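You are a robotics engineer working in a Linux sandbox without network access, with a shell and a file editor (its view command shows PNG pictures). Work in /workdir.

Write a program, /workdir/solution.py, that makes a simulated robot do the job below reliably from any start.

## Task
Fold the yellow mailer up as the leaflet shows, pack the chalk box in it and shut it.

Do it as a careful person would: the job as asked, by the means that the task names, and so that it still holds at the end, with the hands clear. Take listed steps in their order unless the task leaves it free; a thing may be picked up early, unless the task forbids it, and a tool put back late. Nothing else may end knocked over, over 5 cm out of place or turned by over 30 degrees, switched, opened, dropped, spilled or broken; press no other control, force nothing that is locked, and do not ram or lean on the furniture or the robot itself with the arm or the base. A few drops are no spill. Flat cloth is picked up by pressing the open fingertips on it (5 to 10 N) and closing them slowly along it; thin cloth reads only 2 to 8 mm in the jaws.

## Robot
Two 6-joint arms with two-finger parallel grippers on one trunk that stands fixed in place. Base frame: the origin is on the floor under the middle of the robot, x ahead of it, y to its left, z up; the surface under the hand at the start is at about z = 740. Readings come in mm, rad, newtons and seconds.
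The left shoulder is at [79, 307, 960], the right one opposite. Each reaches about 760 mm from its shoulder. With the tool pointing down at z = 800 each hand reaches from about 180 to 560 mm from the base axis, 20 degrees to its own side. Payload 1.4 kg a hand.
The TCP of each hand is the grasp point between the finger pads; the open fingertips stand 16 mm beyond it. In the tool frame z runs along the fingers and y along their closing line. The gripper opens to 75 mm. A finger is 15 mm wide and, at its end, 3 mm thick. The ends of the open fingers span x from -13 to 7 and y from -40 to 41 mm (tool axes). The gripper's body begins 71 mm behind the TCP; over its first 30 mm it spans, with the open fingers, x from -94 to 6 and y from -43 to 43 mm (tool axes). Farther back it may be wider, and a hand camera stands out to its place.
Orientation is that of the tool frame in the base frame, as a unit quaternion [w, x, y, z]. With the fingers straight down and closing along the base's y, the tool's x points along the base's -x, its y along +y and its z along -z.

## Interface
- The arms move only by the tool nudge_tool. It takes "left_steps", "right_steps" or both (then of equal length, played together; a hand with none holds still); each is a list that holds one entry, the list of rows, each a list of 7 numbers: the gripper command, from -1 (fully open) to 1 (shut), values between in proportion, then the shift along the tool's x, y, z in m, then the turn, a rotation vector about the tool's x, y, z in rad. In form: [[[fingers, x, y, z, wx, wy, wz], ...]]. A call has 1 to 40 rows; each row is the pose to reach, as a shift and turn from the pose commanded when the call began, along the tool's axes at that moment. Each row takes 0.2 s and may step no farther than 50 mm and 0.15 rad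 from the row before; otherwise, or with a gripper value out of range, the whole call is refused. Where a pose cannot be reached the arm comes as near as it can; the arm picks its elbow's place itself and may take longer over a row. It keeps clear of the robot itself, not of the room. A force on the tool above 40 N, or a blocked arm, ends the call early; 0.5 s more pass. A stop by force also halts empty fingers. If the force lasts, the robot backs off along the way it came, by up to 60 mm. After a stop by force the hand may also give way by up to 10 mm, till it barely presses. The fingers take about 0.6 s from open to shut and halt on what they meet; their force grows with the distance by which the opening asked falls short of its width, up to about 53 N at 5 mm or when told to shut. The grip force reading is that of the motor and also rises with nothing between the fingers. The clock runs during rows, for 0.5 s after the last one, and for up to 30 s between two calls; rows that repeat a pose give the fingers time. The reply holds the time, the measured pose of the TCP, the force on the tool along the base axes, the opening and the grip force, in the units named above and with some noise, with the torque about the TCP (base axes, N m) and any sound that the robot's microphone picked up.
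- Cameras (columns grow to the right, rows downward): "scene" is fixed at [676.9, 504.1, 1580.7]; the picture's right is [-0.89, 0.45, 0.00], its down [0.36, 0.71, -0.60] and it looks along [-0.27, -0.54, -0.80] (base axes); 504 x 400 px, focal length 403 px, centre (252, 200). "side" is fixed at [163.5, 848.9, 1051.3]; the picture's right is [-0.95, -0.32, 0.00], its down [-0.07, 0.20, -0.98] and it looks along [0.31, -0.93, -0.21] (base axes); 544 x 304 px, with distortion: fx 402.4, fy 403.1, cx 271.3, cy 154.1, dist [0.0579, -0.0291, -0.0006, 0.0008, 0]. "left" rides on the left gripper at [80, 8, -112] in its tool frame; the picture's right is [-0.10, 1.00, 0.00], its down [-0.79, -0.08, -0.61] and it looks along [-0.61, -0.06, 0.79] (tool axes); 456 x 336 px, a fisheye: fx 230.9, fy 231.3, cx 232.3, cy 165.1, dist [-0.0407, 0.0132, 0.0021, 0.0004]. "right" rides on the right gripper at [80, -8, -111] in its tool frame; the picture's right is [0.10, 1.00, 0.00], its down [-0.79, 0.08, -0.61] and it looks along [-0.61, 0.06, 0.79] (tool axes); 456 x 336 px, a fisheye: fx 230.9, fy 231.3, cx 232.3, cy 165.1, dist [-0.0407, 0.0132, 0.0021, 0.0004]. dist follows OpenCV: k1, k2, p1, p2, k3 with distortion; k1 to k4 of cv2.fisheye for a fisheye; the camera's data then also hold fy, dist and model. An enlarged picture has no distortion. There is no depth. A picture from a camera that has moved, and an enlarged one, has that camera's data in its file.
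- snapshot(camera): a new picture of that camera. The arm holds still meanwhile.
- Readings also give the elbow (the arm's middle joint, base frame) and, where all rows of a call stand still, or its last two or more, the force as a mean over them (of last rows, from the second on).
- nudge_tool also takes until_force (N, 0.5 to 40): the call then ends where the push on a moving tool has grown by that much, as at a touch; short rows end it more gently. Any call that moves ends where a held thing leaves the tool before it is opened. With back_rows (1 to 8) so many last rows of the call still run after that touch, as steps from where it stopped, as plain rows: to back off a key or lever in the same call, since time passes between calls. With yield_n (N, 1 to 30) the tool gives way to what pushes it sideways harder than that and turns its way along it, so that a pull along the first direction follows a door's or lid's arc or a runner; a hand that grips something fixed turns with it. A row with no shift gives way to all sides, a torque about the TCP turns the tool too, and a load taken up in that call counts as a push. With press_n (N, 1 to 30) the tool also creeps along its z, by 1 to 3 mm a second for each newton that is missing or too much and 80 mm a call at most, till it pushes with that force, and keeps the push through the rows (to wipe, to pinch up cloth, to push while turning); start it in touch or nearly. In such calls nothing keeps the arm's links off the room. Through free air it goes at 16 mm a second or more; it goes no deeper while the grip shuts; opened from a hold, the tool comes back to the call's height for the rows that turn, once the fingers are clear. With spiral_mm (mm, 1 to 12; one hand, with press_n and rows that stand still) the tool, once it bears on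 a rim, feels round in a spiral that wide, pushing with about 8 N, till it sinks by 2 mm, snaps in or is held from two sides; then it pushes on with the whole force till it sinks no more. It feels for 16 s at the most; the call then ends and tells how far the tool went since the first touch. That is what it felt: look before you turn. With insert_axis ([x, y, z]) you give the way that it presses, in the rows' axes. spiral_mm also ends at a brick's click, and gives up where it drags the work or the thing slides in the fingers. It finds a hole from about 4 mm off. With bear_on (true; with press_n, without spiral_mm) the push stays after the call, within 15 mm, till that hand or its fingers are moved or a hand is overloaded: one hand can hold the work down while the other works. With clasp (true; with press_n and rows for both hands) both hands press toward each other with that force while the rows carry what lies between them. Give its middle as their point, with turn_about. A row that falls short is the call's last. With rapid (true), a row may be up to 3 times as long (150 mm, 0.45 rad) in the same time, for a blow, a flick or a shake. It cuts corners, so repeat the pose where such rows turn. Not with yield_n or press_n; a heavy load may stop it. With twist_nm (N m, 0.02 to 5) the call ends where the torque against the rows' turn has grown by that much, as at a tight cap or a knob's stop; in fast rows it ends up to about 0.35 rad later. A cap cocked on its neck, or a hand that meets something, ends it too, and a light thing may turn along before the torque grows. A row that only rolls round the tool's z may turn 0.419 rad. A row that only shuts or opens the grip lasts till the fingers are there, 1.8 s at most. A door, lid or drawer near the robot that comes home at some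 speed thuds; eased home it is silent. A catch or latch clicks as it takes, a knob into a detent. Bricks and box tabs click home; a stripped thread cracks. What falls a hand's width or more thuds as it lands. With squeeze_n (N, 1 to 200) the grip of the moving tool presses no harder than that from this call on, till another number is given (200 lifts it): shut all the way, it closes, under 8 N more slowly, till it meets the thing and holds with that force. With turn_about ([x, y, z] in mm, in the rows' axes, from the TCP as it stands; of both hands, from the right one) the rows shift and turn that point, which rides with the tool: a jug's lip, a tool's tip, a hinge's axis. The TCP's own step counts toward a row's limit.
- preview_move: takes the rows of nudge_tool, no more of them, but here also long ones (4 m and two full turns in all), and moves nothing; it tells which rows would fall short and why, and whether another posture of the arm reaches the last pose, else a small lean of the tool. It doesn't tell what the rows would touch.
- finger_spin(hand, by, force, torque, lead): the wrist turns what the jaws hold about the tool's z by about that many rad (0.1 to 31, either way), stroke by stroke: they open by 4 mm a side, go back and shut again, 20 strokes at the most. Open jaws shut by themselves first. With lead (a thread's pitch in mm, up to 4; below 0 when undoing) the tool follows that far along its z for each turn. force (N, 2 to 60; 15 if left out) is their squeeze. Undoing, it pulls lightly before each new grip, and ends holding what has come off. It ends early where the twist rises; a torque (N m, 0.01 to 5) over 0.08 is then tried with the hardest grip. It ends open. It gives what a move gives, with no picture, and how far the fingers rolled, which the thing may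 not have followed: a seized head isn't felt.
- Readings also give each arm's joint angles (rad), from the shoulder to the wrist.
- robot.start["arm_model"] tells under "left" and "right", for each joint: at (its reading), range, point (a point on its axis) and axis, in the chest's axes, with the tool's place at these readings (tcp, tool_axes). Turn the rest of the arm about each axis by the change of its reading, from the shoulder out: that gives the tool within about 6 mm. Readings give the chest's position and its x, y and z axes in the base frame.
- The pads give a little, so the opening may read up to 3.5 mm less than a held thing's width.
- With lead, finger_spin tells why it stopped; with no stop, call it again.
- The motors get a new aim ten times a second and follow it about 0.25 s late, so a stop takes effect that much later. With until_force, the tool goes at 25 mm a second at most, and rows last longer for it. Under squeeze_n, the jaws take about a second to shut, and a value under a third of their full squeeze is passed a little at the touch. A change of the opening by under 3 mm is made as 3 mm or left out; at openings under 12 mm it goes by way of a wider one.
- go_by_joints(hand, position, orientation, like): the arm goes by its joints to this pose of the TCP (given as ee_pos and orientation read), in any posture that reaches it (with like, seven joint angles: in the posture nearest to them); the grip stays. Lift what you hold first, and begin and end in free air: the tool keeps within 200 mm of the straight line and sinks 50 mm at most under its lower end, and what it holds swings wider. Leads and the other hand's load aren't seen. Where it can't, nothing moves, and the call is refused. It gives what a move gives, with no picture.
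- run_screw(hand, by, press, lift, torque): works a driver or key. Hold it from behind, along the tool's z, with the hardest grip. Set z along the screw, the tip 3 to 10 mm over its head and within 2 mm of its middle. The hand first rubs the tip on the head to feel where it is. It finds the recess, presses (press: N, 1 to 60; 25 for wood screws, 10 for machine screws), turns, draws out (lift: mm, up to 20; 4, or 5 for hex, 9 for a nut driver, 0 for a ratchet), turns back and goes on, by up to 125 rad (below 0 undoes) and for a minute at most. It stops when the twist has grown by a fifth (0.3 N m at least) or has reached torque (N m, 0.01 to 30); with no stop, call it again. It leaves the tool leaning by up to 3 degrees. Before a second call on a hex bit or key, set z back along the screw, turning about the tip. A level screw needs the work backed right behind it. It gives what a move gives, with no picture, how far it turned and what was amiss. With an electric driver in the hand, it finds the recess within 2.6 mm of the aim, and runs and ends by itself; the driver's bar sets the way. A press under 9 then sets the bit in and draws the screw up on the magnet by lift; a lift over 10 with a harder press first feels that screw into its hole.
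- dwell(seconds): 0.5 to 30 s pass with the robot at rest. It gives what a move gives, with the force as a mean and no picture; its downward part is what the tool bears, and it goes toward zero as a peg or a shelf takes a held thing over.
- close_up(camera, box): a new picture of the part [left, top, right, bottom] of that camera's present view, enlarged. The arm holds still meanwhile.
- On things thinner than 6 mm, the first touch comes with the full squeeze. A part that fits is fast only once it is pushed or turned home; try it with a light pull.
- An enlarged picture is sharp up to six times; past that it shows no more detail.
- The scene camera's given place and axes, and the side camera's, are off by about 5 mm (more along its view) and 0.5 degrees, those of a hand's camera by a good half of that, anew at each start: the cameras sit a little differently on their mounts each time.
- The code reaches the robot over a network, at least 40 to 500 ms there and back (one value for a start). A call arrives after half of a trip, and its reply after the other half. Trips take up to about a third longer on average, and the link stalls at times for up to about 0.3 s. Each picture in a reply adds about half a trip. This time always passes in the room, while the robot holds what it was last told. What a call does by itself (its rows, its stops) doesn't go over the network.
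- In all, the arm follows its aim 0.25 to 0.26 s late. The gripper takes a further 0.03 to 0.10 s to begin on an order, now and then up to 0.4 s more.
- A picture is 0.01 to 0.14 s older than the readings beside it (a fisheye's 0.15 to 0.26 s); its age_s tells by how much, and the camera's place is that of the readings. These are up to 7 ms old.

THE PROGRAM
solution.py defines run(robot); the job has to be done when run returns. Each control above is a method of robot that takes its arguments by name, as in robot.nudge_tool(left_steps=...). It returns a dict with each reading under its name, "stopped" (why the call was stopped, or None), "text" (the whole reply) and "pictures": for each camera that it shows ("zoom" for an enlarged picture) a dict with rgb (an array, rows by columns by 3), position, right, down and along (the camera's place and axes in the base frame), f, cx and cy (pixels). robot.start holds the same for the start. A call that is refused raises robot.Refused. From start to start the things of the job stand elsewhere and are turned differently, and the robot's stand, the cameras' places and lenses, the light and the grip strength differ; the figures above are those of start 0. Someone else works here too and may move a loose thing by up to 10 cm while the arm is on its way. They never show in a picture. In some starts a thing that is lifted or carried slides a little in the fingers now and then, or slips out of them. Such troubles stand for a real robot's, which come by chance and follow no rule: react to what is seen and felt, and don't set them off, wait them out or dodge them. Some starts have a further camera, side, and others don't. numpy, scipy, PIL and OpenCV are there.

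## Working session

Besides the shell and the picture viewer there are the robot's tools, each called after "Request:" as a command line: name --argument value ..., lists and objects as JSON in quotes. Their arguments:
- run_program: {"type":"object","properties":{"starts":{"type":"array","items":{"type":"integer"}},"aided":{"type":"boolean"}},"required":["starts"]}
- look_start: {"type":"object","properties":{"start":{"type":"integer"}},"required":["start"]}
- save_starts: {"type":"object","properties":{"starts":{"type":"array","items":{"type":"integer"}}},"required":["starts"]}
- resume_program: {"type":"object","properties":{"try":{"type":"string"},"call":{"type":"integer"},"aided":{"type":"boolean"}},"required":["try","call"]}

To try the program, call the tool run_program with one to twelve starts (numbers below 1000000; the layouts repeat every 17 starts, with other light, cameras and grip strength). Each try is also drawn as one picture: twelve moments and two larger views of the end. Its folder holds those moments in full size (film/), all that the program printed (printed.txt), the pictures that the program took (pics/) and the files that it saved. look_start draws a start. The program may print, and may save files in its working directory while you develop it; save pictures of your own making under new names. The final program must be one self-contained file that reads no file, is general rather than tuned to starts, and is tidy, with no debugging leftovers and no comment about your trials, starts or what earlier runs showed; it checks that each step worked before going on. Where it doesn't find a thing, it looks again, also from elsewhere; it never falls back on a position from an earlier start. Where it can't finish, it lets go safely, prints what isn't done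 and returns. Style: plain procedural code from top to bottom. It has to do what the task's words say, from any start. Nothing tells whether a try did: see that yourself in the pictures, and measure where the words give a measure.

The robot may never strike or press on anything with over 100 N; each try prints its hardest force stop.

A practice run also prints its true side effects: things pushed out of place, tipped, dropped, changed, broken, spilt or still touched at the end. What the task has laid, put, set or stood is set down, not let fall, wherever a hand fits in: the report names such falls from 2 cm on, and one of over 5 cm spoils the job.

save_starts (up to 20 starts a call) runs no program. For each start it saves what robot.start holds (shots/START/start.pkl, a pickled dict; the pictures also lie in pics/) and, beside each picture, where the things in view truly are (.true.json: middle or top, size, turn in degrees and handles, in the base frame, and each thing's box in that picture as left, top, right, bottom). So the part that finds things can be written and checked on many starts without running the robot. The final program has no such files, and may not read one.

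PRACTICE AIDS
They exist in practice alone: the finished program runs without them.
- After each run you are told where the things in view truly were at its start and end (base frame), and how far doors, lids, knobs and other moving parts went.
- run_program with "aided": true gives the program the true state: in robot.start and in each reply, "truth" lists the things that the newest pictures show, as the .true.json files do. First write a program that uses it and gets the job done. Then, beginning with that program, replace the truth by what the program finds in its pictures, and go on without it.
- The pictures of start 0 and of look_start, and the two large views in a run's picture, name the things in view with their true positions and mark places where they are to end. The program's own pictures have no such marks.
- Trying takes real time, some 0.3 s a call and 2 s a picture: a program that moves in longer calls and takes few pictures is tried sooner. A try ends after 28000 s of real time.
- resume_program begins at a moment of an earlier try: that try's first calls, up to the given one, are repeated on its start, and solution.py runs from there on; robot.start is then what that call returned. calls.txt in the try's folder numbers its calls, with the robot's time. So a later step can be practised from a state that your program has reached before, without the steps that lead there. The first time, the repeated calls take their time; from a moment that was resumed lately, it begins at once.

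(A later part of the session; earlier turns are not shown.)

```bash
cd /workdir && cat p/07_chalk.py p/08_blank.py p/09_walls.py
```

```text
# ---------------------------------------------------------------- the chalk box

CHALK_REST = on_table(550, -180, 90)  # clear of all the folding


def find_chalk(h):
    """Look for the chalk box, first where it was last seen and then all over the table."""
    spots = [(400, -160), (520, -130), (330, -260), (480, -290), (330, -20), (520, 20)]
    for x, y in spots if S.chalk is None else [S.chalk[:2, 3]] + spots:
        T = viewpoint(h, np.array([x, y, TABLE]), (0, 5, 12), 200, (270, 330, 400), obstacles(OTHER[h]))
        if T is not None:
            travel({h: T}, {h: 0}, hold=1)
            chalk = chalk_in(hand_view(h))
            if chalk is not None:
                S.chalk = chalk
                return
    raise Setback('the chalk box is not found')


def chalk_grip(h, goal, leans):
    """Of the grips across the box, the first with which the hand has room both there and at the goal."""
    def merit(choice):
        poses = [shifted(T, z=z) @ choice[1] for T in (choice[0], goal) for z in (0, 60)]
        return min(15, *(room(T, 75) for T in poses), *(15 + 500 * (slack(h, T) - 0.1) for T in poses))

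    ends = sorted((S.chalk @ pose(R=rz(turn)) for turn in (0, 180)), key=lambda end: gap(end, goal)[1])
    best = max([(end, pose(R=rx(tilt)) @ leaning(BASE, [along, 0, 7], 0, lean, 180))
                for tilt, along in ((0, 0), (0, 22), (10, 0), (-10, 0)) for end in ends for lean in leans], key=merit)
    need(merit(best) > -10, 'the chalk box is out of reach')
    return best


def pick_up_chalk(h, goal, leans):
    """Grip the chalk box; gives its pose and the hand's pose relative to it."""
    find_chalk(h)
    for _ in range(4):
        chalk, grip = chalk_grip(h, goal, leans)
        travel({h: shifted(chalk, z=55) @ grip}, {h: 75}, hold=2)
        seen = chalk_in(hand_view(h))
        note(f'over chalk {None if seen is None else seen[:2, 3] - chalk[:2, 3]}', h)  #dev
        if seen is None:
            find_chalk(h)
        elif gap(seen, chalk)[0] > 8 or abs(sind(heading_of(seen) - heading_of(chalk))) > 0.1:
            S.chalk = seen
        else:
            break
    move({h: settle(h, shifted(chalk, z=45) @ grip, tries=1) @ chalk @ grip}, step=12)
    move(grips={h: 0}, squeeze_n=20)
    need(abs(opening(h) - CHALK[1]) < 7, 'the chalk box is not in the fingers')
    return chalk, grip


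def set_chalk_aside(h='right'):
    """Carry the chalk box, just over the table, to where it is out of the way."""
    park(OTHER[h])
    chalk, grip = pick_up_chalk(h, CHALK_REST, (15, 30, 45, 0, -15, -28))
    path = [shifted(mix(chalk, CHALK_REST, t), z=12) @ grip for t in (0, 0.25, 0.5, 0.75, 1)]
    move({h: path}, step=25, carrying=True)
    S.chalk = CHALK_REST
    need(abs(opening(h) - CHALK[1]) < 7, 'the chalk box slipped')
    move({h: shifted(CHALK_REST, z=-1) @ grip}, step=8)
    move(grips={h: 66}, hold=2, squeeze_n=200)
    withdraw(h)


# ---------------------------------------------------------------- moving the mailer

WALLS_SPOT = on_table(364, 40, 90)  # with the lid to the left, each hand faces one of the long walls
BOX_SPOT = on_table(410, 0, 0)


def stands_at(spot, distance=22, turn=7):
    shift, angle = gap(S.mailer, spot)
    return shift < distance and np.degrees(angle) < turn


def lies_flat(point):
    """Whether the card lies flat on the table all round this point of the blank."""
    ring = point[:2] + 11 * np.array([(cosd(a), sind(a)) for a in range(0, 360, 45)])
    flat = [name for name in PANELS if S.angles.get(name, 0) < 8]
    return np.any([on_panel(name, ring + shift) for name in flat for shift in ((1, 1), (-1, -1))], 0).all()


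def drag_poses(path):
    """For each hand, its poses on a point far out on its side of the blank, as the blank goes along the path."""
    def merit(h, poses):
        return min(20, *(min(room(T), 150 * slack(h, T)) for T in poses[::4]))

    across, choices = path[len(path) // 2][1, :3], []
    for middle in (0, 40, 80):
        poses = {}
        for h in HANDS:
            spot = next(filter(lies_flat, [[middle, 0, CARD] + SIDE[h] * far * across for far in range(150, 0, -5)]))
            poses[h] = max(([aim(h, BASE, place(T, spot) * [1, SIDE[h], 1], 0, out, near) for T in path]
                            for out, near in ((10, 0), (10, -12), (24, 14), (36, 24))), key=lambda way: merit(h, way))
        choices.append(poses)
    return max(choices, key=lambda poses: min(merit(h, poses[h]) for h in HANDS))


def drag_blank(goal):
    """Drag the blank over the table with a light push of both hands' fingertips."""
    poses = drag_poses([mix(S.mailer, goal, t / 8) for t in range(9)])
    travel({h: shifted(poses[h][0], z=70) for h in HANDS}, dict.fromkeys(HANDS, 0))
    move({h: shifted(poses[h][0], z=10) for h in HANDS}, hold=0)
    move({h: loaded(h, poses[h][0], -7 * UP) for h in HANDS}, step=8)
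    move({h: [loaded(h, T, 3.5 * unit(T[:3, 3] - before[:3, 3]) - 7 * UP) for before, T in zip(path, path[1:])]
          for h, path in poses.items()}, step=14)
    S.mailer = goal
    withdraw(*HANDS)
    look()


def bring_blank(spot):
    for _ in range(5):
        if stands_at(spot):
            return
        drag_blank(mix(S.mailer, spot, 1 / (int(np.degrees(gap(S.mailer, spot)[1]) / 52) + 1)))
    raise Setback('the blank does not slide to its place')


def carry_box(goal, h='left'):
    """Slide the mailer by its upright front wall."""
    def grip(mailer, z):
        return aim(h, mailer, [-56, 40, z], -90)

    park(OTHER[h])
    start = S.mailer
    travel({h: grip(start, 80)}, {h: 34})
    move({h: grip(start, 26)}, step=15)
    move(grips={h: 0}, hold=2)
    need(opening(h) > 0.6, 'the front wall is not in the fingers')
    move({h: [grip(mix(start, goal, t), 26) for t in steps(0, 1, 0.1)]}, step=15)
    settle(h, grip(goal, 26), tries=1)
    S.mailer = goal
    move(grips={h: 34}, hold=2)
    withdraw(h)
    look()


def bring_box(spot, distance=22, turn=7):
    for _ in range(3):
        if stands_at(spot, distance, turn):
            return
        carry_box(spot)
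    raise Setback('the mailer does not slide to its place')


# ---------------------------------------------------------------- raising an edge off the table

def nip(h, hinge, reach, angle, yaw, roll, down, squeeze, stiffness):
    """Raise a panel that lies flat: one finger pins the card inside the crease, the other squeezes the free
    edge, and the hand rolls about the first. The frame hinge sits on the crease, with x pointing inward."""
    pinning = -np.sign(yaw)

    def hand_at(z, lean):
        return leaning(hinge, [inside, 0, z], yaw, lean, 0, fingertip(pinning * half))

    def pressing(lean, force, share):
        T, turned = hand_at(CARD, lean), max(lean, 0)
        return loaded(h, shift @ T, hinge[:3, :3] @ [force * turned / 130, 0, -force],
                      place(T, fingertip(pinning * half * share)), hinge[:3, 1] * stiffness * turned)

    half, inside = 37, 68.5 - reach * cosd(angle)
    over = hand_at(10 + 52 * sind(angle), 0)
    travel({h: hand_at(80, 0)}, {h: 74})
    move({h: over})
    shift = settle(h, over, fingertip(pinning * half), (1, 1, 0))
    move({h: pressing(-1.2, 0, 0)}, step=5)
    move({h: pressing(-1.2, 8, 0)}, step=5)
    move(grips={h: 68}, hold=2)
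    half, inside = half - 3, inside - 3
    move({h: pressing(-1.2, down, 0.1)}, step=10)
    move(grips={h: 0}, squeeze_n=squeeze)
    note('nip shut', h, frame=hinge)  #dev
    half, inside = opening(h) / 2, inside - half + opening(h) / 2
    holds = half > 24
    for start, end in ((-1.2, 0.6 * roll), (0.6 * roll, roll)):
        if holds:
            move({h: [pressing(lean, down, 1) for lean in steps(start, end, 4)]}, turn=0.149, hold=0)
            holds = opening(h) > 2 * half - 15
            note('nip roll', h, frame=hinge)  #dev
    if holds:
        wait(3)
    if opening(h) > max(40, 2 * half - 15):
        move({h: [pressing(roll / 2, down, 1), pressing(roll / 2, 0, 1)]}, hold=0)
    else:
        move({h: shifted(hand(h), z=3)}, hold=0)
    move({h: shifted(hand(h), z=8)}, {h: 74}, hold=2, squeeze_n=200)
    move({h: shifted(hand(h), z=70)}, hold=0)


def rise_of(name):
    """How steeply a panel rises from the table."""
    return S.angles[name] + (rise_of(PANELS[name].parent) if PANELS[name].parent != 'floor' else 0)


def raise_edge(h, name, spot, hinge, reach, yaw, roll=33, down=26, squeeze=9, stiffness=0.006):
    """Bend a panel up just so far that a finger gets under it."""
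    if rise_of(name) < 12:
        bring_blank(spot)
        park(OTHER[h])
        nip(h, S.mailer @ hinge, reach, rise_of(name), yaw, roll, down, squeeze, stiffness)
        S.angles[name] = 18
        look(name)
    need(rise_of(name) >= 12, f'the edge of the {name} panel has not come up')


def raise_side_edge(h):
    hinge = pose([15, 152.6 * SIDE[h], 0], rz(-90 * SIDE[h]))
    raise_edge(h, h + ' inner', S.first_spot, hinge, 48.6, 90 * SIDE[h], roll=42, down=22, squeeze=8, stiffness=0.0018)


def raise_front_edge():
    raise_edge('left', 'front', WALLS_SPOT, pose([-56, 40, 0]), 51.2, -90)


def raise_flap_edge():
    raise_edge('left', 'flap', WALLS_SPOT, pose([217.6, 0, 0], rz(180)), 45.9, 90, roll=30)


# ---------------------------------------------------------------- the front and back walls

OVERFOLD = 156  # from here a long wall springs back to upright


def wall_frame(h, y):
    """A frame on the crease of the long wall on this hand's side, with x pointing away from the floor."""
    return S.mailer @ pose([56 * SIDE[h], y, 0], rz(90 - 90 * SIDE[h]))


def outside(h, frame, p, lean, swivel=0):
    """The shut fingertips at p, with the hand leaning away from the floor."""
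    return leaning(frame, p, swivel - 90 * SIDE[h], lean, swivel)


def hold_mailer(h, T, force):
    """Hold the mailer down, and see with the other hand's camera whether it still stands where it stood."""
    before = S.mailer
    park(OTHER[h])
    hold_down(h, T, force)
    look(hands=[OTHER[h]])
    need(stands_at(before, 15, 8), 'the mailer has moved')


def swing_wall(h, frame, start, end, rest, fixes=None):
    """Push a long wall round its crease, against its spring, or ease it back."""
    stages = []
    for angle in steps(start, end, 13):
        normal = polar(1, angle + 90)
        T = outside(h, frame, polar(41, angle) - 3 * normal, np.interp(angle, [25, 45, 120, 150], [57, 62, 38, 22]))
        spring = 0.155 * max(0, angle - max(rest, 0.55 * (angle - 11)))
        stages.append({h: (T, frame[:3, :3] @ normal * spring)})
    return trace(stages, fixes)


def overfold_wall(h, name, frame, start, rest, fixes):
    swing_wall(h, frame, start, OVERFOLD, rest, fixes)
    wait(18)
    peek(name + ' held', *HANDS)  #dev
    swing_wall(h, frame, OVERFOLD, 70, 88)
    S.angles[name] = 88
    withdraw(h)
    withdraw(OTHER[h])
    look(name, name.join(['left ', ' ear']), name.join(['right ', ' ear']))


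def get_behind(h, frame, angle):
    """Slide the fingertips in under a wall that stands at this angle; gives the angle at which they arrive."""
    angle = min(angle, 80) - 14
    if angle < 25:
        path = [outside(h, frame, [x, 0, z], 55) for x, z in ((75, 55), (62, 6), (50, 6), (39, 7))]
    else:
        path = [outside(h, frame, polar(41, angle) + [x, 0, z], 58) for x, z in ((40, 45), (25, 0), (4, -2))]
    travel({h: path[0]}, {h: 0})
    move({h: path[1]})
    return max(angle, 15), trace([{h: (T, 0 * UP)} for T in path[1:]])


def fold_front_wall():
    if S.angles['front'] < 84:
        (bring_blank if S.angles['front'] < 50 else bring_box)(WALLS_SPOT)
        hold_mailer('left', outside('left', wall_frame('left', 40), [-48, 0, CARD + 0.7], 30), 23)
        frame = wall_frame('right', -35)
        start, fixes = get_behind('right', frame, S.angles['front'])
        overfold_wall('right', 'front', frame, start, S.angles['front'], fixes)
    need(S.angles['front'] >= 84, 'the front wall is not upright')


def get_under(h, T, outward):
    """Slide the shut fingertips in under a raised edge; T is their pose right below it."""
    travel({h: pose(20 * outward + 50 * UP) @ T}, {h: 0})
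    move({h: pose(12 * outward) @ T})
    shift = settle(h, pose(12 * outward) @ T, tolerance=1.5, tries=1)
    move({h: shift @ pose(-10 * outward) @ T}, step=10, hold=0)


def lift_lid(h, frame):
    """Lift the flap high, which bends the back wall up far enough for the fingertips to get under it."""
    flap = S.angles['flap']

    def under_flap(back):
        rise = 1.75 * back + flap
        p = polar(52, back) + polar(109.7, 1.6 * back) + polar(30, rise) - polar(3, rise + 90)
        return outside(h, frame, p, np.interp(back, [0, 20], [56, 62]), np.interp(back, [0, 20], [13, 0]))

    get_under(h, outside(h, frame, [161.6 + 45.9 * cosd(flap), 0, 4.5], 55, 13), frame[:3, 0])
    move({h: [under_flap(back) for back in steps(0, 64, 5)]}, step=25)
    wait(3)
    peek('lifted', *HANDS)  #dev
    move({h: [under_flap(back) for back in steps(64, 22, 7)] + [outside(h, frame, [130, 0, 60], 64)]}, hold=0)
    peek('rest', *HANDS)  #dev
    move({h: [outside(h, frame, [75, 0, 24], 64), outside(h, frame, [42, 0, 16], 63)]}, step=15)
    return trace([{h: (outside(h, frame, [38, 0, 16], 63), 0 * UP)}])


def raise_back_wall():
    """Bend the back wall as far as the hand that holds the floor leaves room for."""
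    if S.angles['back'] < 48:
        bring_box(WALLS_SPOT)
        hold_mailer('right', outside('right', wall_frame('right', -19), [-50, 0, CARD + 0.7], 22), 23)
        frame = wall_frame('left', 26)
        fixes = swing_wall('left', frame, 28, 122, 30, lift_lid('left', frame))
        peek('back 122', *HANDS)  #dev
        swing_wall('left', frame, 122, 45, 62, fixes)
        S.angles.update(back=62, lid=8)
        withdraw(*HANDS)
        look('back', 'lid', 'flap')
    need(S.angles['back'] >= 48, 'the back wall has not come up')


def fold_back_wall():
    """With the right hand as a fence before the front wall, bend the back wall right over."""
    if S.angles['back'] < 84:
        bring_box(WALLS_SPOT, 30, 9)
        hold_mailer('right', outside('right', wall_frame('right', 0), [7, 0, 1.5], 52), 15)
        frame = wall_frame('left', 10)
        start, fixes = get_behind('left', frame, S.angles['back'])
        overfold_wall('left', 'back', frame, start, S.angles['back'], fixes)
    need(S.angles['back'] >= 84, 'the back wall is not upright')


# ---------------------------------------------------------------- the ears

def at_ear(h, end, angle):
    """The fingertips low against the outside of an ear that stands at this angle."""
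    def along(*values):
        return np.interp(angle, [0, 50, 90, 155], values)

    if end == 'front':
        way, lead, lean = -1, along(4, 5, 6, 4.5), (along(72, 74, 76, 84), 20, along(24, 14, 6, -5))
    else:
        way, lead, lean = 1, along(6, 6, 6, 4), (along(55, 62, 68, 72), along(30, 28, 27, 22), along(6, 12, 22, 36))
    p = [way * (56 - 38 * sind(angle) + lead * cosd(angle)), 93.3 + 38 * cosd(angle) + lead * sind(angle),
         along(13, 12, 10, 7)]
    return aim(h, S.mailer, p, *lean)


def fold_ear(h, end):
    name, outward = f'{h} {end} ear', S.mailer[:3, 1] * SIDE[h]
    start = S.angles[name] - 18
    T = at_ear(h, end, start)
    travel({h: pose(45 * outward + 60 * UP) @ T}, {h: 0})
    move({h: [pose(35 * outward + 20 * UP) @ T, T]})
    trace([{h: (at_ear(h, end, angle), 0 * UP)} for angle in steps(start, 155, 22)], limit=14)
    peek(name + ' held', h)  #dev
    wait(8)
    path = [at_ear(h, end, angle) for angle in steps(155, 62, 10)]
    move({h: path + [pose(25 * outward + 10 * UP) @ path[-1], pose(45 * outward + 60 * UP) @ path[-1]]}, hold=0)
    S.angles[name] = 90
    look(name, hands=[h])


def fold_ears(h):
    """Fold in both ears on one side, while the other hand holds the floor down."""
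    def standing_out():
        return [end for end in ('back', 'front') if S.angles[f'{h} {end} ear'] < 80]

    if standing_out():
        bring_box(BOX_SPOT)
        hold_mailer(OTHER[h], aim(OTHER[h], S.mailer, [-15, 50, CARD + 2], 0, 15, 25), 22)
        for end in standing_out():
            fold_ear(h, end)
        withdraw(OTHER[h])
        look()
    need(not standing_out(), f'the {h} ears are not in')


# ---------------------------------------------------------------- the side walls

def beside_wall(h, y, z, out, near=0, width=0):
    """The tip of the outer finger at this place across the side wall."""
    return aim(h, S.mailer, [-18, y, z], 0, out, near, fingertip(width / 2))


def raise_side_wall(h):
    """Get under the inner wall, lift it and then push the outer wall upright."""
    def round_crease(radius, angle, out):
        return beside_wall(h, 95.6 + radius * cosd(angle), radius * sind(angle), out, 15)

    inward = -SIDE[h] * S.mailer[:3, 1]
    outer = S.angles[h + ' outer']
    if outer < 30:
        edge = 95.6 + 57 * cosd(outer) + 48.6 * cosd(rise_of(h + ' inner'))
        get_under(h, beside_wall(h, edge, 4.5, 55, 15), -inward)
        path = [round_crease(*point) for point in ((86, 10, 57), (84, 27, 60), (80, 46, 64), (44, 46, 66))]
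    else:
        travel({h: round_crease(130, 25, 60)}, {h: 0})
        path = [round_crease(80, 20, 62), round_crease(44, 25, 64), round_crease(44, 46, 66)]
    move({h: path}, step=15)
    trace([{h: (round_crease(42, angle, 66 + 4 * t), (0.5 + 1.5 * t) * inward)}
           for angle, t in ((59, 1 / 3), (72, 2 / 3), (85, 1))])


def roll_side_wall(h):
    """Open the jaws over the upright wall, break its ridge with the inner finger, and pinch the inner wall down."""
    inward = -SIDE[h] * S.mailer[:3, 1]
    ridge = place(S.mailer, [-18, 92 * SIDE[h], 55])
    T = beside_wall(h, 97.5, 14.5, 68, 15, 40)
    move({h: [beside_wall(h, 98, 42, 70, 15, width) for width in (14, 28, 40)]
          + [beside_wall(h, 97.5, z, 68, 15, 40) for z in (34, 22)]}, {h: [14, 28, 40]}, step=8, hold=0)
    for force in (6, 14, 22, 30):
        move({h: loaded(h, T, force * (0.25 * inward - UP), ridge)}, step=8)
    wait(6)
    peek('ridge', h)  #dev
    path = [loaded(h, T, 3 * inward, ridge), loaded(h, beside_wall(h, 97.5, 40, 66, 15, 40), 2 * inward, ridge)]
    path += [loaded(h, beside_wall(h, 97.5, 40, out, np.interp(out, [30, 66], [25, 15]), 40), inward, ridge)
             for out in steps(66, 0, 11)]
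    move({h: path}, step=10, hold=0)
    peek('rolled', h)  #dev
    move({h: beside_wall(h, 97, 22, 0, 25, 40)}, step=8, hold=0)
    widths = [32, 24, 16, 8]
    move({h: [beside_wall(h, 97, 22, 0, 25, width) for width in widths]}, {h: widths}, step=2)
    move(grips={h: 0}, hold=2)
    peek('pinched', h)  #dev
    move(grips={h: 0}, hold=2, squeeze_n=16)
    move({h: loaded(h, hand(h), -28 * UP)}, step=10)
    peek('dragged', h)  #dev
    move({h: hand(h)}, step=10, hold=0)
    move(grips={h: 30}, hold=2, squeeze_n=200)
    withdraw(h)


def fold_side_wall(h):
    if S.angles[h + ' top'] < 70 or S.angles[h + ' outer'] < 78:
        bring_box(BOX_SPOT, 30, 9)
        park(OTHER[h])
        S.clicks = 0
        raise_side_wall(h)
        roll_side_wall(h)
        S.angles.update({h + ' outer': 88, h + ' top': 90, h + ' inner': 90})
        look(h + ' outer', h + ' inner')
    need(S.angles[h + ' outer'] >= 78 and rise_of(h + ' inner') > 250, f'the {h} side wall is not locked')


def press_tabs_home(h):
    """Unless the tabs have clicked into their slots, press on the ridge above them."""
    for force in (25, 31):
        if S.clicks:
            return
        T = aim(h, S.mailer, [0, 92.5, 54], -90, 0, 20)
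        travel({h: shifted(T, z=8) @ pose([0, 0, -40])}, {h: 0})
        move({h: shifted(T, z=8)})
        shift = settle(h, shifted(T, z=8))
        move({h: [shift @ loaded(h, T, -share * force * UP) for share in (0.1, 0.3, 0.6, 1)]}, step=6, hold=5)
        peek('tabs', h)  #dev
        withdraw(h)
        look()
```

```bash
cd /workdir && cat p/10_lid.py p/99_run.py p/dev.py p/t1.py mk.sh
```

```text
# ---------------------------------------------------------------- packing

def chalk_is_packed():
    """Whether the last look showed enough green inside the walls."""
    inside = place(S.mailer, np.mgrid[-44:45:4, -76:77:4, 20:21].T[0])
    shares = [(sample(view.green, project(view, inside)[0]) > 0).mean() for view in S.views]
    note(f'green {np.round(100 * np.array(shares))}')  #dev
    return np.median(shares) > 0.1


def pack_chalk(h='right'):
    if chalk_is_packed():
        return
    bring_box(BOX_SPOT, 30, 9)
    park(OTHER[h])
    goal = S.mailer @ pose([3, 0, CARD], rz(90))
    chalk, grip = pick_up_chalk(h, goal, (15, 28))

    def over_floor(z, along=0):
        """Tilted a little, so that the hand stays off the lid."""
        return goal @ pose([along, 0.6 * max(0, z - 56), z]) @ about(np.array([0, 26, 0]), rx(-9)) @ grip

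    beside = goal @ pose([-175, 0, 12])
    move({h: [shifted(chalk, z=12) @ grip, beside @ grip, over_floor(66, -170), over_floor(66)]}, carrying=True)
    need(abs(opening(h) - CHALK[1]) < 7, 'the chalk box slipped')
    move({h: [over_floor(45), over_floor(-1)]}, step=12, carrying=True)
    peek('set', h)  #dev
    move(grips={h: 61}, hold=2, squeeze_n=200)
    move({h: [over_floor(50), over_floor(90)]}, hold=0)
    S.chalk = goal
    look()
    need(chalk_is_packed(), 'the chalk box is not in the mailer')


# ---------------------------------------------------------------- the lid's wings

def sideways(lean):
    """Tool axes, in the lid's frame, for fingers that come from the left and close across the card."""
    return np.array([[-sind(lean), cosd(lean), 0], [0, 0, -1], [-cosd(lean), -sind(lean), 0]]).T


def wing_grip(h, angle, back=0):
    frame = frame_of(h + ' wing', **{h + ' wing': angle})
    return mirrored(h, frame, pose([170, 110, CARD / 2], sideways(68)) @ pose([0, 0, -16 - back]))


def crease_wings():
    """Pinch both wings and turn one after the other, while the other one holds the lid."""
    if min(S.angles[h + ' wing'] for h in HANDS) < 45:
        bring_box(BOX_SPOT, 25, 8)
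        now = {h: S.angles[h + ' wing'] for h in HANDS}
        travel({h: wing_grip(h, now[h], 60) for h in HANDS}, dict.fromkeys(HANDS, 40))
        move({h: wing_grip(h, now[h]) for h in HANDS})
        move(grips=dict.fromkeys(HANDS, 0), hold=2)
        need(min(map(opening, HANDS)) > 0.6, 'a wing is not in the fingers')
        for left, right, pause in ((116, 20, 4), (50, 20, 0), (50, 116, 4), (62, 62, 0)):
            goal = {'left': left, 'right': right}
            shares = steps(0, 1, 8 / max(abs(goal[h] - now[h]) for h in HANDS))
            move({h: [wing_grip(h, now[h] + t * (goal[h] - now[h])) for t in shares] for h in HANDS},
                 step=10, turn=0.149, hold=0)
            now = goal
            if pause:
                wait(pause)
                peek('wing', *HANDS)  #dev
        move(grips=dict.fromkeys(HANDS, 30), hold=2)
        move({h: wing_grip(h, 62, 70) for h in HANDS}, hold=0)
        S.angles.update({'left wing': 62, 'right wing': 62})
        look('lid', 'left wing', 'right wing')
    need(min(S.angles[h + ' wing'] for h in HANDS) >= 45, 'the wings are not creased')


def flatten_wings():
    """Push the wings over with one finger each and squeeze them flat on the lid; they spring back to square."""
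    def astride(out, before, width, force=0):
        poses = {}
        for h in HANDS:
            T = mirrored(h, frame_of('lid'), pose([162, 87.4 + out, before - width / 2], sideways(76)) @ pose(-TIP))
            poses[h] = loaded(h, T, -SIDE[h] * force * S.mailer[:3, 1])
        return poses

    def go_through(places, **options):
        poses = [astride(*where) for where in places]
        widths = [where[2] for where in places]
        move({h: [both[h] for both in poses] for h in HANDS}, dict.fromkeys(HANDS, widths), **options)

    if min(S.angles[h + ' wing'] for h in HANDS) < 87:
        travel(astride(70, 28, 44), dict.fromkeys(HANDS, 44))
        go_through([(24, 27, 44)], step=15)
        go_through([(29 * cosd(angle) + 2, 29 * sind(angle), 44, force)
                    for angle, force in ((75, 0.5), (90, 2), (105, 3), (120, 3.5), (130, 4))], step=8)
        go_through([(-26, 27, 32, 3), (-29, 17, 22, 2), (-30, 8, 13)], step=4)
        move(grips=dict.fromkeys(HANDS, 0), hold=2)
        peek('flat', *HANDS)  #dev
        go_through([(-28, 24, 34), (-10, 36, 46), (60, 36, 46)], step=10, hold=0)
        S.angles.update({'left wing': 95, 'right wing': 95})
        look('lid', 'left wing', 'right wing')
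    need(min(S.angles[h + ' wing'] for h in HANDS) >= 87, 'the wings are not square to the lid')


# ---------------------------------------------------------------- shutting

def on_card(h, name, point, **angles):
    """A point of a panel at these angles, in the mailer's frame as aim() takes it."""
    return place(inv(S.mailer) @ frame_of(name, **angles), point)


def lower_lid(h='right'):
    """Bear on the lid's edge with the straight side of the fingers, so that it stays half down."""
    def rail(lid, up=0):
        return aim(h, S.mailer, on_card(h, 'lid', [217.6, 0, -1], lid=lid) + up * UP, 0, 0, 64, np.array([5.5, 0, -6]))

    start = S.angles['lid']
    if start < 30:
        park(OTHER[h])
        travel({h: rail(start, 50)}, {h: 0})
        move({h: rail(start, 8)})
        move({h: [loaded(h, rail(lid), -2 * UP) for lid in steps(start, 70, 5)]}, step=8)
        wait(6)
        peek('lowered', h)  #dev
        move({h: [rail(lid) for lid in steps(70, 30, 8)] + [rail(30, 40)]}, step=12, hold=0)
        S.angles['lid'] = 40
        look('lid', 'flap')
    need(S.angles['lid'] >= 30, 'the lid has not come down')


def tuck_flap(h='right'):
    """Straddle the lid's edge and steer the flap in behind the front wall, with the other hand as a fence behind
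    the box; then press the lid home."""
    other, backward = OTHER[h], S.mailer[:3, 0]
    lid, flap = S.angles['lid'], S.angles['flap']

    def guide(lid, flap, off=0):
        p = on_card(h, 'flap', [243.6, 8, -off], lid=lid, flap=flap)
        return aim(h, S.mailer, p, -90, 16, max(0, lid - 59), fingertip(-26))

    def fence(x, y=0, z=44):
        return aim(other, S.mailer, [x, y, z], 0, 65, -4, np.array([5.5, 0, 16]))

    def stage(to_lid, to_flap):
        force = frame_of('flap', lid=to_lid, flap=to_flap)[:3, 2] * 0.04 * max(0, to_flap - max(flap, 0.5 * to_flap - 6))
        return {h: (guide(to_lid, to_flap), force - UP), other: (fence(57), -backward * (force @ backward))}

    def on_lid(lid, force=0, off=0):
        T = aim(h, S.mailer, on_card(h, 'lid', [160, 8, -off], lid=lid), -90, 16, 14, fingertip(36))
        return loaded(h, T, -force * UP, place(T, fingertip(36 * SIDE[h])))

    if lid < 86:
        travel({other: fence(70, 130, 55), h: shifted(guide(lid, flap, 8), z=45)}, {other: 0, h: 52})
        move({other: fence(70, 60), h: guide(lid, flap, 8)})
        move({other: [fence(70), fence(60)]})
        way = [(lid + t * (55 - lid), flap + t * max(7, 57 - flap)) for t in (0.3, 0.65, 1)]
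        way += [(58, 75), (58, 88), (58, 100), (58, 110), (60, 112), (66, 110), (70, 107), (75, 103)]
        trace([stage(*angles) for angles in way], limit=12)
        peek('guided', *HANDS)  #dev
        move({h: on_lid(77, 3), other: fence(58)}, {h: 72}, step=6)
        for angle, force in ((84, 4), (92, 6), (93, 12)):
            move({h: on_lid(angle, force)}, step=6)
        wait(10)
        peek('pressed', *HANDS)  #dev
        move({h: [on_lid(93), on_lid(93, off=110)], other: [fence(70), fence(70, 130, 55)]}, step=10)
        S.angles.update(lid=90, flap=89)
        wait(10)
        look('lid', 'flap')
    need(S.angles['lid'] >= 86, 'the lid has not stayed shut')


# ---------------------------------------------------------------- the job

def begin(robot):
    S.robot, S.reading, S.arm_model = robot, robot.start, robot.start['arm_model']
    S.rest_chain = {h: chain(h, S.arm_model[h]['at']) for h in HANDS}
    S.errors, S.scene_error, S.surveys = dict.fromkeys(HANDS, USUAL_ERRORS), BASE, []
    S.aim, S.grip = {h: read_pose(h) for h in HANDS}, {h: opening(h) for h in HANDS}
    S.adrift, S.clicks = set(), 0
    S.mailer, S.angles, S.chalk = on_table(370, 100, 0), dict(FLAT), None
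    S.far = 595  # the table is free up to here, and as far as the blank reaches at first
    S.scene = make_view('scene', robot.start['pictures']['scene'])


def let_go():
    """Come free of whatever the hands touch or hold."""
    low = [h for h in HANDS if clearance(hand(h), obstacles(), opening(h)) < 30]
    move({h: hand(h) for h in HANDS}, hold=0)
    pinching = {h: min(75, opening(h) + 25) for h in HANDS if opening(h) > S.grip[h] + 0.6}
    if pinching:
        move(grips=pinching, hold=2, squeeze_n=200)
    if low:
        withdraw(*low)


def insist(step, *args):
    """Do a step; after a setback let go, look at everything again and try anew."""
    if not checkpoint(step, *args):  #dev
        return  #dev
    for tries_left in (3, 2, 1, 0):
        try:
            return step(*args)
        except (Setback, S.robot.Refused) as trouble:
            note(f'SETBACK {trouble}', *HANDS)  #dev
            with suppress(Setback, S.robot.Refused):
                let_go()
                look(*FLAT)
            need(tries_left, str(trouble))


def get_bearings():
    S.angles = dict(FLAT)
    find_blank()
    calibrate()
    align_scene_camera()
    S.first_spot = on_table(max(310, S.mailer[0, 3] - 30), 45, 4)
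    set_gauge()  #dev


def prepare_blank():
    """Bring the blank before the robot, and learn the arms' errors there as well."""
    S.angles = dict(FLAT)
    bring_blank(S.first_spot)
    calibrate()
    set_gauge()  #dev


def run(robot):
    begin(robot)
    try:
        insist(get_bearings)
        insist(set_chalk_aside)
        insist(prepare_blank)
        for h in HANDS:
            insist(raise_side_edge, h)
        insist(raise_front_edge)
        insist(raise_flap_edge)
        insist(fold_front_wall)
        insist(raise_back_wall)
        insist(fold_back_wall)
        for h in HANDS:
            insist(fold_ears, h)
        for h in HANDS:
            insist(fold_side_wall, h)
            insist(press_tabs_home, h)
        insist(pack_chalk)
        insist(crease_wings)
        insist(flatten_wings)
        insist(lower_lid)
        insist(tuck_flap)
        print('The chalk box is packed and the mailer is shut.')
    except Setback as trouble:
        print('The job is not done:', trouble)
    with suppress(Setback, robot.Refused):
        park(*HANDS)
import gzip, pickle, glob, time, os, traceback
np.set_printoptions(precision=1, suppress=True, linewidth=200)
D = SimpleNamespace(log=None, true={}, shown={}, things={}, calls=0, gauge=BASE, level=1, n=0, skip_to=None, stop_at=None, lean=False, seen={}, t0=time.time())
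def short(k): return 'flap' if k == 'tuck flap' else k.replace('lid wing', 'wing').replace('wall top', 'top').replace(' wall', '')
def truth_mailer(things):
    LOC={'back wall':([82,0],[56,0]),'front wall':([-81.7,0],[-56,0]),'lid':([162.8,0],[107.9,0]),'tuck flap':([240.8,0],[217.8,0])}
    for n,s in (('left',1),('right',-1)):
        LOC.update({n+' back ear':([80.4,117.7*s],[82.5,93.35*s]),n+' front ear':([-80.4,117.8*s],[-82.5,93.35*s]),n+' inner wall':([0,178.1*s],[0,152.6*s]),n+' outer wall':([0,121.9*s],[0,95.7*s]),n+' wall top':([0,150.3*s],[0,147.8*s]),n+' lid wing':([164.9,106.8*s],[162,87.5*s])})
    T={t['name']:t for t in things};m=T['yellow mailer'];A=[[0,0]];B=[m['centre'][:2]]
    flat=all(abs(t.get('now',0))<2 for n,t in T.items() if n.startswith('yellow'))
    for n,(c,p) in LOC.items():
        t=T.get('yellow mailer '+n)
        if t and flat: A+=[c,p];B+=[t['centre'][:2],t['pivot'][:2]]
        elif t and ('outer' in n or n in('back wall','front wall')): A+=[p];B+=[t['pivot'][:2]]
    A=np.array(A,float);B=np.array(B,float)
    if len(A)<3: return on_table(*m['centre'][:2],m['yaw']+90)
    a=A-A.mean(0);b=B-B.mean(0);th=np.degrees(np.arctan2((a[:,0]*b[:,1]-a[:,1]*b[:,0]).sum(),(a*b).sum()))
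    return on_table(*(B.mean(0)-rz(th)[:2,:2]@A.mean(0)),th)
def log(*a):
    if D.log: print(*a, file=D.log, flush=True)
def absorb(r):
    if 'truth' not in r: return
    for t in r['truth']:
        n = t['name']
        if n.startswith('yellow') and 'now' in t: D.true[short(n[14:])] = t['now']
        if n == 'chalk box':
            if n in D.things and np.linalg.norm(np.subtract(t['centre'], D.things[n]['centre'])) > 3: log('   chalk now', t['centre'], t['yaw'], t['tilt'])
        D.things[n] = t
    if any(t['name'] == 'yellow mailer' for t in r['truth']):
        M = truth_mailer(r['truth'])
        if hasattr(D, 'M') and gap(M, D.M)[0] > 8: log('   mailer now', M[:2, 3], round(heading_of(M)))
        D.M = M
class Spy:
    def __init__(s, robot): s.r = robot; s.start = robot.start; s.Refused = robot.Refused
    def __getattr__(s, name):
        def call(**kw):
            r = getattr(s.r, name)(**kw); D.calls += 1; D.clock = r.get('clock', getattr(D, 'clock', 0)); absorb(r)
            if r.get('stopped'): log('STOP', r['stopped'][:110])
            for k in r:
                if k.startswith(('left hand', 'right hand', 'heard')): log('KEY', k, str(r[k])[-70:])
            return r
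        return call
def abbr(k): return k if ' ' not in k else ''.join(w[0] for w in k.split())
def note(tag, *hs, level=1, frame=None):
    if level > D.level or not D.log: return
    M = frame if frame is not None else S.mailer if S.mailer is not None else BASE
    o = [f"{S.reading['clock']:.0f} {tag}"]
    for h in hs:
        H = inv(M) @ hand(h); f = np.array(S.reading[h + '_ft_force']) @ M[:3, :3]
        o.append(f"{h[0].upper()}{place(H, TIP).round().astype(int)} F{f.round().astype(int)}" + (f" op{opening(h):.1f}" if opening(h) > .3 else ''))
    t = {k: v for k, v in D.true.items() if abs(v - D.shown.get(k, 0)) > 1.5}; D.shown.update(t)
    if t: o.append(' '.join(f"{abbr(k)}={v:.0f}" for k, v in sorted(t.items())))
    log(re.sub(r'\[ +', '[', re.sub(' +', ' ', ' | '.join(o))))
def peek(tag, *hs, level=1):
    if level <= D.level and D.log and D.true: S.robot.snapshot(camera='scene')
    note(tag, *hs, level=level)
def slim(v): return SimpleNamespace(camera=v.camera, lens=v.lens, q=v.q, given=v.given, pose=v.pose, clear=np.packbits(v.card != 0))
def dump(kind, x):
    if not D.log: return
    D.n += 1
    if kind == 'survey': x = dict(mailer=x.mailer, views=[slim(s.view) for s in x.sightings])
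    pickle.dump(dict(data=x, M=getattr(D, 'M', None), gauge=D.gauge, true=dict(D.true), errors=S.errors, clock=S.reading['clock']), gzip.open(f'{kind}{D.n:03d}.pkl', 'wb', 1))
def bare(surveys):
    return [SimpleNamespace(mailer=u.mailer, sightings=[SimpleNamespace(view=SimpleNamespace(camera=s.view.camera, q=s.view.q, given=s.view.given), relative=s.relative, good=s.good, weights=s.weights) for s in u.sightings]) for u in surveys]
def checkpoint(step, *args):
    """Says whether to do this step."""
    name = ' '.join([step.__name__, *args])
    if D.skip_to:
        if name != D.skip_to: return False
        D.skip_to = None
    log(f'== {name} call {D.calls} t {S.reading["clock"]:.0f} real {time.time() - D.t0:.0f}')
    if D.log:
        s = {k: v for k, v in vars(S).items() if k not in ('robot', 'reading', 'surveys', 'scene', 'views')}
        if step.__name__ == 'pack_chalk': s['views'] = [SimpleNamespace(lens=v.lens, pose=v.pose, green=v.green) for v in S.views]
        if hasattr(S, 'scene'): s['scene'] = SimpleNamespace(camera='scene', lens={**S.scene.lens, 'rgb': S.scene.lens['rgb'][..., :1] * 0}, pose=S.scene.pose, card=S.scene.card.astype('i1'))
        s['surveys'] = bare(S.surveys); s['reading'] = {k: v for k, v in S.reading.items() if k not in ('pictures', 'truth')}
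        pickle.dump((name, s, {k: v for k, v in vars(D).items() if k not in ('log', 't0', 'level', 'skip_to', 'stop_at', 'lean')}), gzip.open(f'cp{D.calls:04d}_{name.replace(" ", "_")}.pkl', 'wb', 1))
    if name == D.stop_at: raise StopIteration
    return True
def set_gauge():
    if hasattr(D, 'M'): D.gauge = S.mailer @ inv(D.M); note(f'gauge {S.mailer[:2, 3] - D.M[:2, 3]} {heading_of(D.gauge):.1f}')
def compare(mailer, angles):
    if not hasattr(D, 'M'): return ''
    E = inv(D.gauge @ D.M) @ mailer
    bad = {k: (round(angles[k]), round(v)) for k, v in D.true.items() if abs(angles[k] - v) > 3}
    return f"err{E[:2, 3]} {heading_of(E):.1f} " + ' '.join(f'{abbr(k)}:{a}/{b}' for k, (a, b) in bad.items())
def checked(views, changed, seen):
    dump('look', dict(views=[slim(v) for v in views], changed=changed, mailer=S.mailer, angles=dict(S.angles), seen=seen))
    q, mailer, angles = seen
    t = '' if D.true else ' '.join(f'{abbr(k)}={v:.0f}' for k, v in angles.items() if abs(v - D.seen.get(k, 0)) > 2.5 or k in changed and len(changed) < 5); D.seen = dict(angles)
    note(f'look{D.n} q{q:.2f} M{mailer[:2, 3].round().astype(int)} {heading_of(mailer):.0f} {t}' + compare(mailer, angles))
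    if D.lean and D.true:
        M = D.gauge @ D.M
        return 1, (mailer if gap(M, mailer)[0] < 4 and gap(M, mailer)[1] < .03 else M), {k: D.true.get(k, 0) for k in angles}
    return seen
run_job, begin_job = run, begin
def dev_run(robot, level=1, stop_at=None, lean=False):
    global begin
    D.log, D.level, D.stop_at, D.lean = open('log.txt', 'w'), level, stop_at, lean
    r = robot.start
    if r['clock'] == 0: absorb(r)
    else:
        for f in sorted(glob.glob('/workdir/runs/*/cp*_*.pkl'), key=os.path.getmtime)[::-1]:
            name, s, d = pickle.load(gzip.open(f, 'rb'))
            if abs(d.get('clock', 0) - r['clock']) < .25 and ('left_ee_pos' not in r or np.linalg.norm(np.subtract(s['reading']['left_ee_pos'], r['left_ee_pos'])) < 3):
                vars(S).update(s); vars(D).update(d); D.skip_to = name; log('resumed', f); break
        else: raise RuntimeError('no checkpoint')
        def begin(robot): S.robot = robot
    try: run_job(Spy(robot)); log(f'END t {D.clock:.0f} real {time.time() - D.t0:.0f}')
    except StopIteration: print('stopped at', stop_at)
    except Exception: log(traceback.format_exc()); print('crashed')
def run(robot): dev_run(robot, 1, None, True)
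cd /workdir; cat p/[0-9]*.py p/dev.py > lib2.py; cat lib2.py p/${1:-t1}.py > solution.py; python3 -c "import ast;ast.parse(open('solution.py').read())"; date
```

```bash
cd /workdir && cut -c1-170 runs/060_start0/log.txt | grep -v -E "nip (shut|roll)" | tail -50; echo; cut -c1-170 runs/060_start3/log.txt | grep -v -E "nip (shut|roll)" | tail -40
```

```text
426 look11 q0.91 M[360 40] 84 err[-0.1 -0.7] 0.0 front:25/21
465 front held | L[8 41 4] F[-1 1 26] | R[-23 -36 19] F[-2 0 9] | front=148 lfe=-25 rfe=-25
480 look12 q0.93 M[359 39] 84 err[-0.8 0.2] 0.3 | front=88 lfe=-12 rfe=-12
== raise_back_wall call 223 t 480 real 930
496 hold | R[-9 -17 0] F[-1 -1 24]
499 look13 q0.94 M[359 38] 84 err[-1.5 0.1] 0.1 
514 lifted | L[39 25 178] F[1 -1 0] | R[-8 -16 0] F[-1 0 24] | back=85 flap=25 lid=10
518 rest | L[188 25 61] F[2 -2 0] | R[-8 -17 0] F[1 0 24] | back=41 flap=22 lid=1
529 back 122 | L[42 25 29] F[5 -5 -1] | R[-8 -17 0] F[1 1 24] | back=116 lid=-6
543 look14 q0.89 M[358 40] 84 err[-0.1 1.3] 0.5 | back=53 lid=-0
== fold_back_wall call 263 t 543 real 1051
559 hold | R[-65 1 1] F[-2 1 19]
562 look15 q0.82 M[359 37] 84 err[-2.4 -0. ] 0.2 
   mailer now [351.4  30.8] 83
599 back held | L[39 12 6] F[7 1 3] | R[-68 -3 0] F[-6 -1 18] | back=100
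   mailer now [350.6 -17.9] 94
614 look16 q0.46 M[354 -8] 91 err[10.5 -0.4] -3.5 front:83/88 rbe:-9/0 back:69/54 lbe:-11/0 | back=54
614 SETBACK the back wall is not upright | L[138 52 251] F[1 0 1] | R[-27 66 250] F[-1 1 -2]
626 look17 q0.88 M[354 -19] 95 err[-0.5 0.3] 0.4 ri:19/22 li:33/22 lbe:3/0 lid:5/0
   mailer now [361.   38.2] 90
660 look18 q0.85 M[363 41] 90 err[0.1 0.6] 0.4 | back=52
673 hold | R[-65 1 1] F[-1 -1 16]
675 look19 q0.88 M[364 39] 90 err[-1.8 -0.1] -0.0 
   mailer now [361.8  20.8] 87
   mailer now [364.6  -0.2] 85
712 back held | L[31 12 7] F[0 0 -1] | R[-63 1 1] F[0 0 15] | back=41
726 look20 q0.14 M[372 39] 85 err[39.1 0.1] -0.1 rbe:16/0 back:95/41 lbe:12/0 | li=19
726 SETBACK the back wall is not upright | L[115 81 251] F[0 -1 0] | R[-53 68 250] F[0 0 0]
737 look21 q0.61 M[367 -13] 85 err[-13.1 0.4] 0.1 ri:27/22 back:2/41 li:15/19 lo:5/1 lt:34/-2 lfe:5/-12 flap:26/22
   mailer now [363.8  -8.2] 85
   mailer now [358.   40.2] 90
787 look22 q0.86 M[362 39] 90 err[-0.1 0.2] 0.4 | front=79
799 hold | R[-65 1 1] F[0 1 16]
802 look23 q0.85 M[362 38] 90 err[-1.4 0.1] 0.0 
   mailer now [351.2  19. ] 86
   mailer now [341.8  -0.2] 83
837 back held | L[32 13 8] F[0 2 1] | R[-64 1 1] F[0 0 16] | back=38 flap=62 rfe=-9
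   mailer now [347.2  14.4] 86
851 look24 q0.16 M[353 35] 86 err[20.8 -0.3] 1.0 rbe:-6/0 back:93/38 flap:22/54 | flap=54 li=17
851 SETBACK the back wall is not upright | L[98 67 250] F[0 0 -1] | R[-69 52 251] F[0 -1 -1]
865 look25 q0.63 M[350 9] 86 err[-5. 0.4] 0.2 rfe:28/-9 ri:26/22 front:76/79 back:16/38 lo:3/0 lfe:-5/-12
905 hold | R[-64 1 1] F[-1 1 18]
908 look26 q0.27 M[349 9] 87 err[-5.8 1.4] 1.3 
   mailer now [341. -18.] 83
   mailer now [340.  -33.8] 84
947 back held | L[31 11 8] F[1 1 1] | R[-64 1 1] F[-1 1 17] | back=37 flap=62
962 look27 q0.15 M[345 -16] 80 err[22.2 0.4] -5.9 rbe:8/0 back:83/36 lbe:27/0 | flap=56 li=15
962 SETBACK the back wall is not upright | L[127 72 247] F[-1 -1 1] | R[-40 58 244] F[1 0 -1]
974 look28 q0.59 M[342 -42] 86 err[-4.2 0.7] 0.1 rfe:22/-9 ri:27/22 front:6/80 back:13/36 lo:6/0 lfe:13/-12 flap:60/56
END t 1007 real 1892

454 front held | L[9 39 1] F[0 1 26] | R[-22 -37 19] F[-1 1 7] | front=148 lfe=-25 rfe=-25
469 look12 q0.94 M[366 46] 87 err[-0.3 0.5] -0.0 | front=88 lfe=-12 rfe=-12
== raise_back_wall call 213 t 469 real 885
486 hold | R[-7 -19 0] F[1 -2 26]
488 look13 q0.90 M[366 46] 87 err[-0.8 0.4] -0.1 
504 lifted | L[39 26 180] F[0 -1 1] | R[-7 -18 0] F[0 -1 26] | back=85 flap=24 lid=10
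507 rest | L[188 25 59] F[0 1 1] | R[-8 -18 -1] F[0 -1 25] | back=41 flap=21 lid=1
519 back 122 | L[40 26 30] F[3 1 0] | R[-7 -18 0] F[0 0 26] | back=117 lid=-2
533 look14 q0.92 M[366 46] 87 err[-0.5 0.6] -0.2 | back=53
== fold_back_wall call 253 t 533 real 1009
549 hold | R[-64 2 0] F[-3 3 19]
552 look15 q0.88 M[367 45] 87 err[-1.2 -0.3] -0.0 
   mailer now [366.6  64.6] 87
   mailer now [366.6  53.6] 87
   mailer now [366.2  45.6] 87
588 back held | L[32 11 8] F[1 1 0] | R[-63 2 1] F[-2 1 18] | back=46 flap=20 lid=-0
   mailer now [367.4  57.8] 88
602 look16 q0.22 M[357 156] 88 err[95.1 14.8] -0.2 lbe:-6/0 back:144/46 lo:-3/1 rbe:44/0 ro:-3/1
602 SETBACK the back wall is not upright | L[61 69 250] F[1 -1 0] | R[-105 67 251] F[0 0 -1]
614 look17 q0.20 M[357 55] 90 err[-5.7 11.3] 1.5 lbe:9/0 back:71/46 lo:7/1 lt:4/0 front:82/88 flap:35/20 ro:-8/1 rw:44/0 rt:6/0 ri:25/21 rfe:0/-12
654 hold | R[-64 1 1] F[-3 2 20]
657 look18 q0.20 M[365 45] 88 err[-15.3 2.8] -0.3 front:92/88
694 back held | L[32 13 8] F[1 1 1] | R[-63 1 1] F[-2 2 19]
708 look19 q0.22 M[346 149] 89 err[94.6 23.6] 0.1 lbe:-6/0 back:129/46 front:92/88 rbe:-10/0
708 SETBACK the back wall is not upright | L[85 69 249] F[1 -1 0] | R[-83 65 251] F[0 0 -1]
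722 look20 q0.18 M[355 48] 90 err[-5.7 11.4] 1.7 lbe:11/0 back:69/46 lo:6/1 lt:7/0 lid:11/0 lfe:-8/-12 front:83/88 flap:82/20 ro:-10/1 rw:34/0 rt:4/0 ri:29/20 rfe:-6/-12
763 hold | R[-65 2 0] F[-2 2 17]
766 look21 q0.20 M[365 38] 88 err[-15.5 1.8] 0.0 
804 back held | L[31 11 9] F[1 1 1] | R[-64 2 1] F[-2 1 17]
818 look22 q0.19 M[342 142] 88 err[94.5 25.5] 0.1 lbe:-6/0 back:135/46 front:93/88 rbe:-5/0 flap:23/20
818 SETBACK the back wall is not upright | L[84 71 250] F[1 -1 0] | R[-85 62 252] F[0 1 0]
831 look23 q0.20 M[352 41] 89 err[-5.8 12.2] 0.9 lbe:10/0 back:72/46 lo:5/1 lw:5/0 lfe:-9/-12 front:82/88 flap:76/20 ro:15/1 rw:42/0 rt:32/0 ri:26/20 rfe:0/-12
873 hold | R[-64 1 1] F[-3 2 20]
875 look24 q0.19 M[359 32] 88 err[-15.4 4.6] -0.1 front:92/88
913 back held | L[32 14 8] F[1 0 1] | R[-64 0 1] F[-2 1 19]
   mailer now [361.6  35.6] 88
927 look25 q0.21 M[329 134] 88 err[94.1 36.9] -0.1 lbe:-6/0 back:129/46 front:93/88 rbe:-6/0
927 SETBACK the back wall is not upright | L[86 68 252] F[-1 0 -1] | R[-83 65 250] F[0 0 -1]
940 look26 q0.50 M[362 22] 88 err[-16.2 0.5] 0.0 lbe:4/0 back:0/46 lt:17/0 front:95/88 ro:50/0 ri:25/20 rfe:-1/-12
END t 974 real 1690
```

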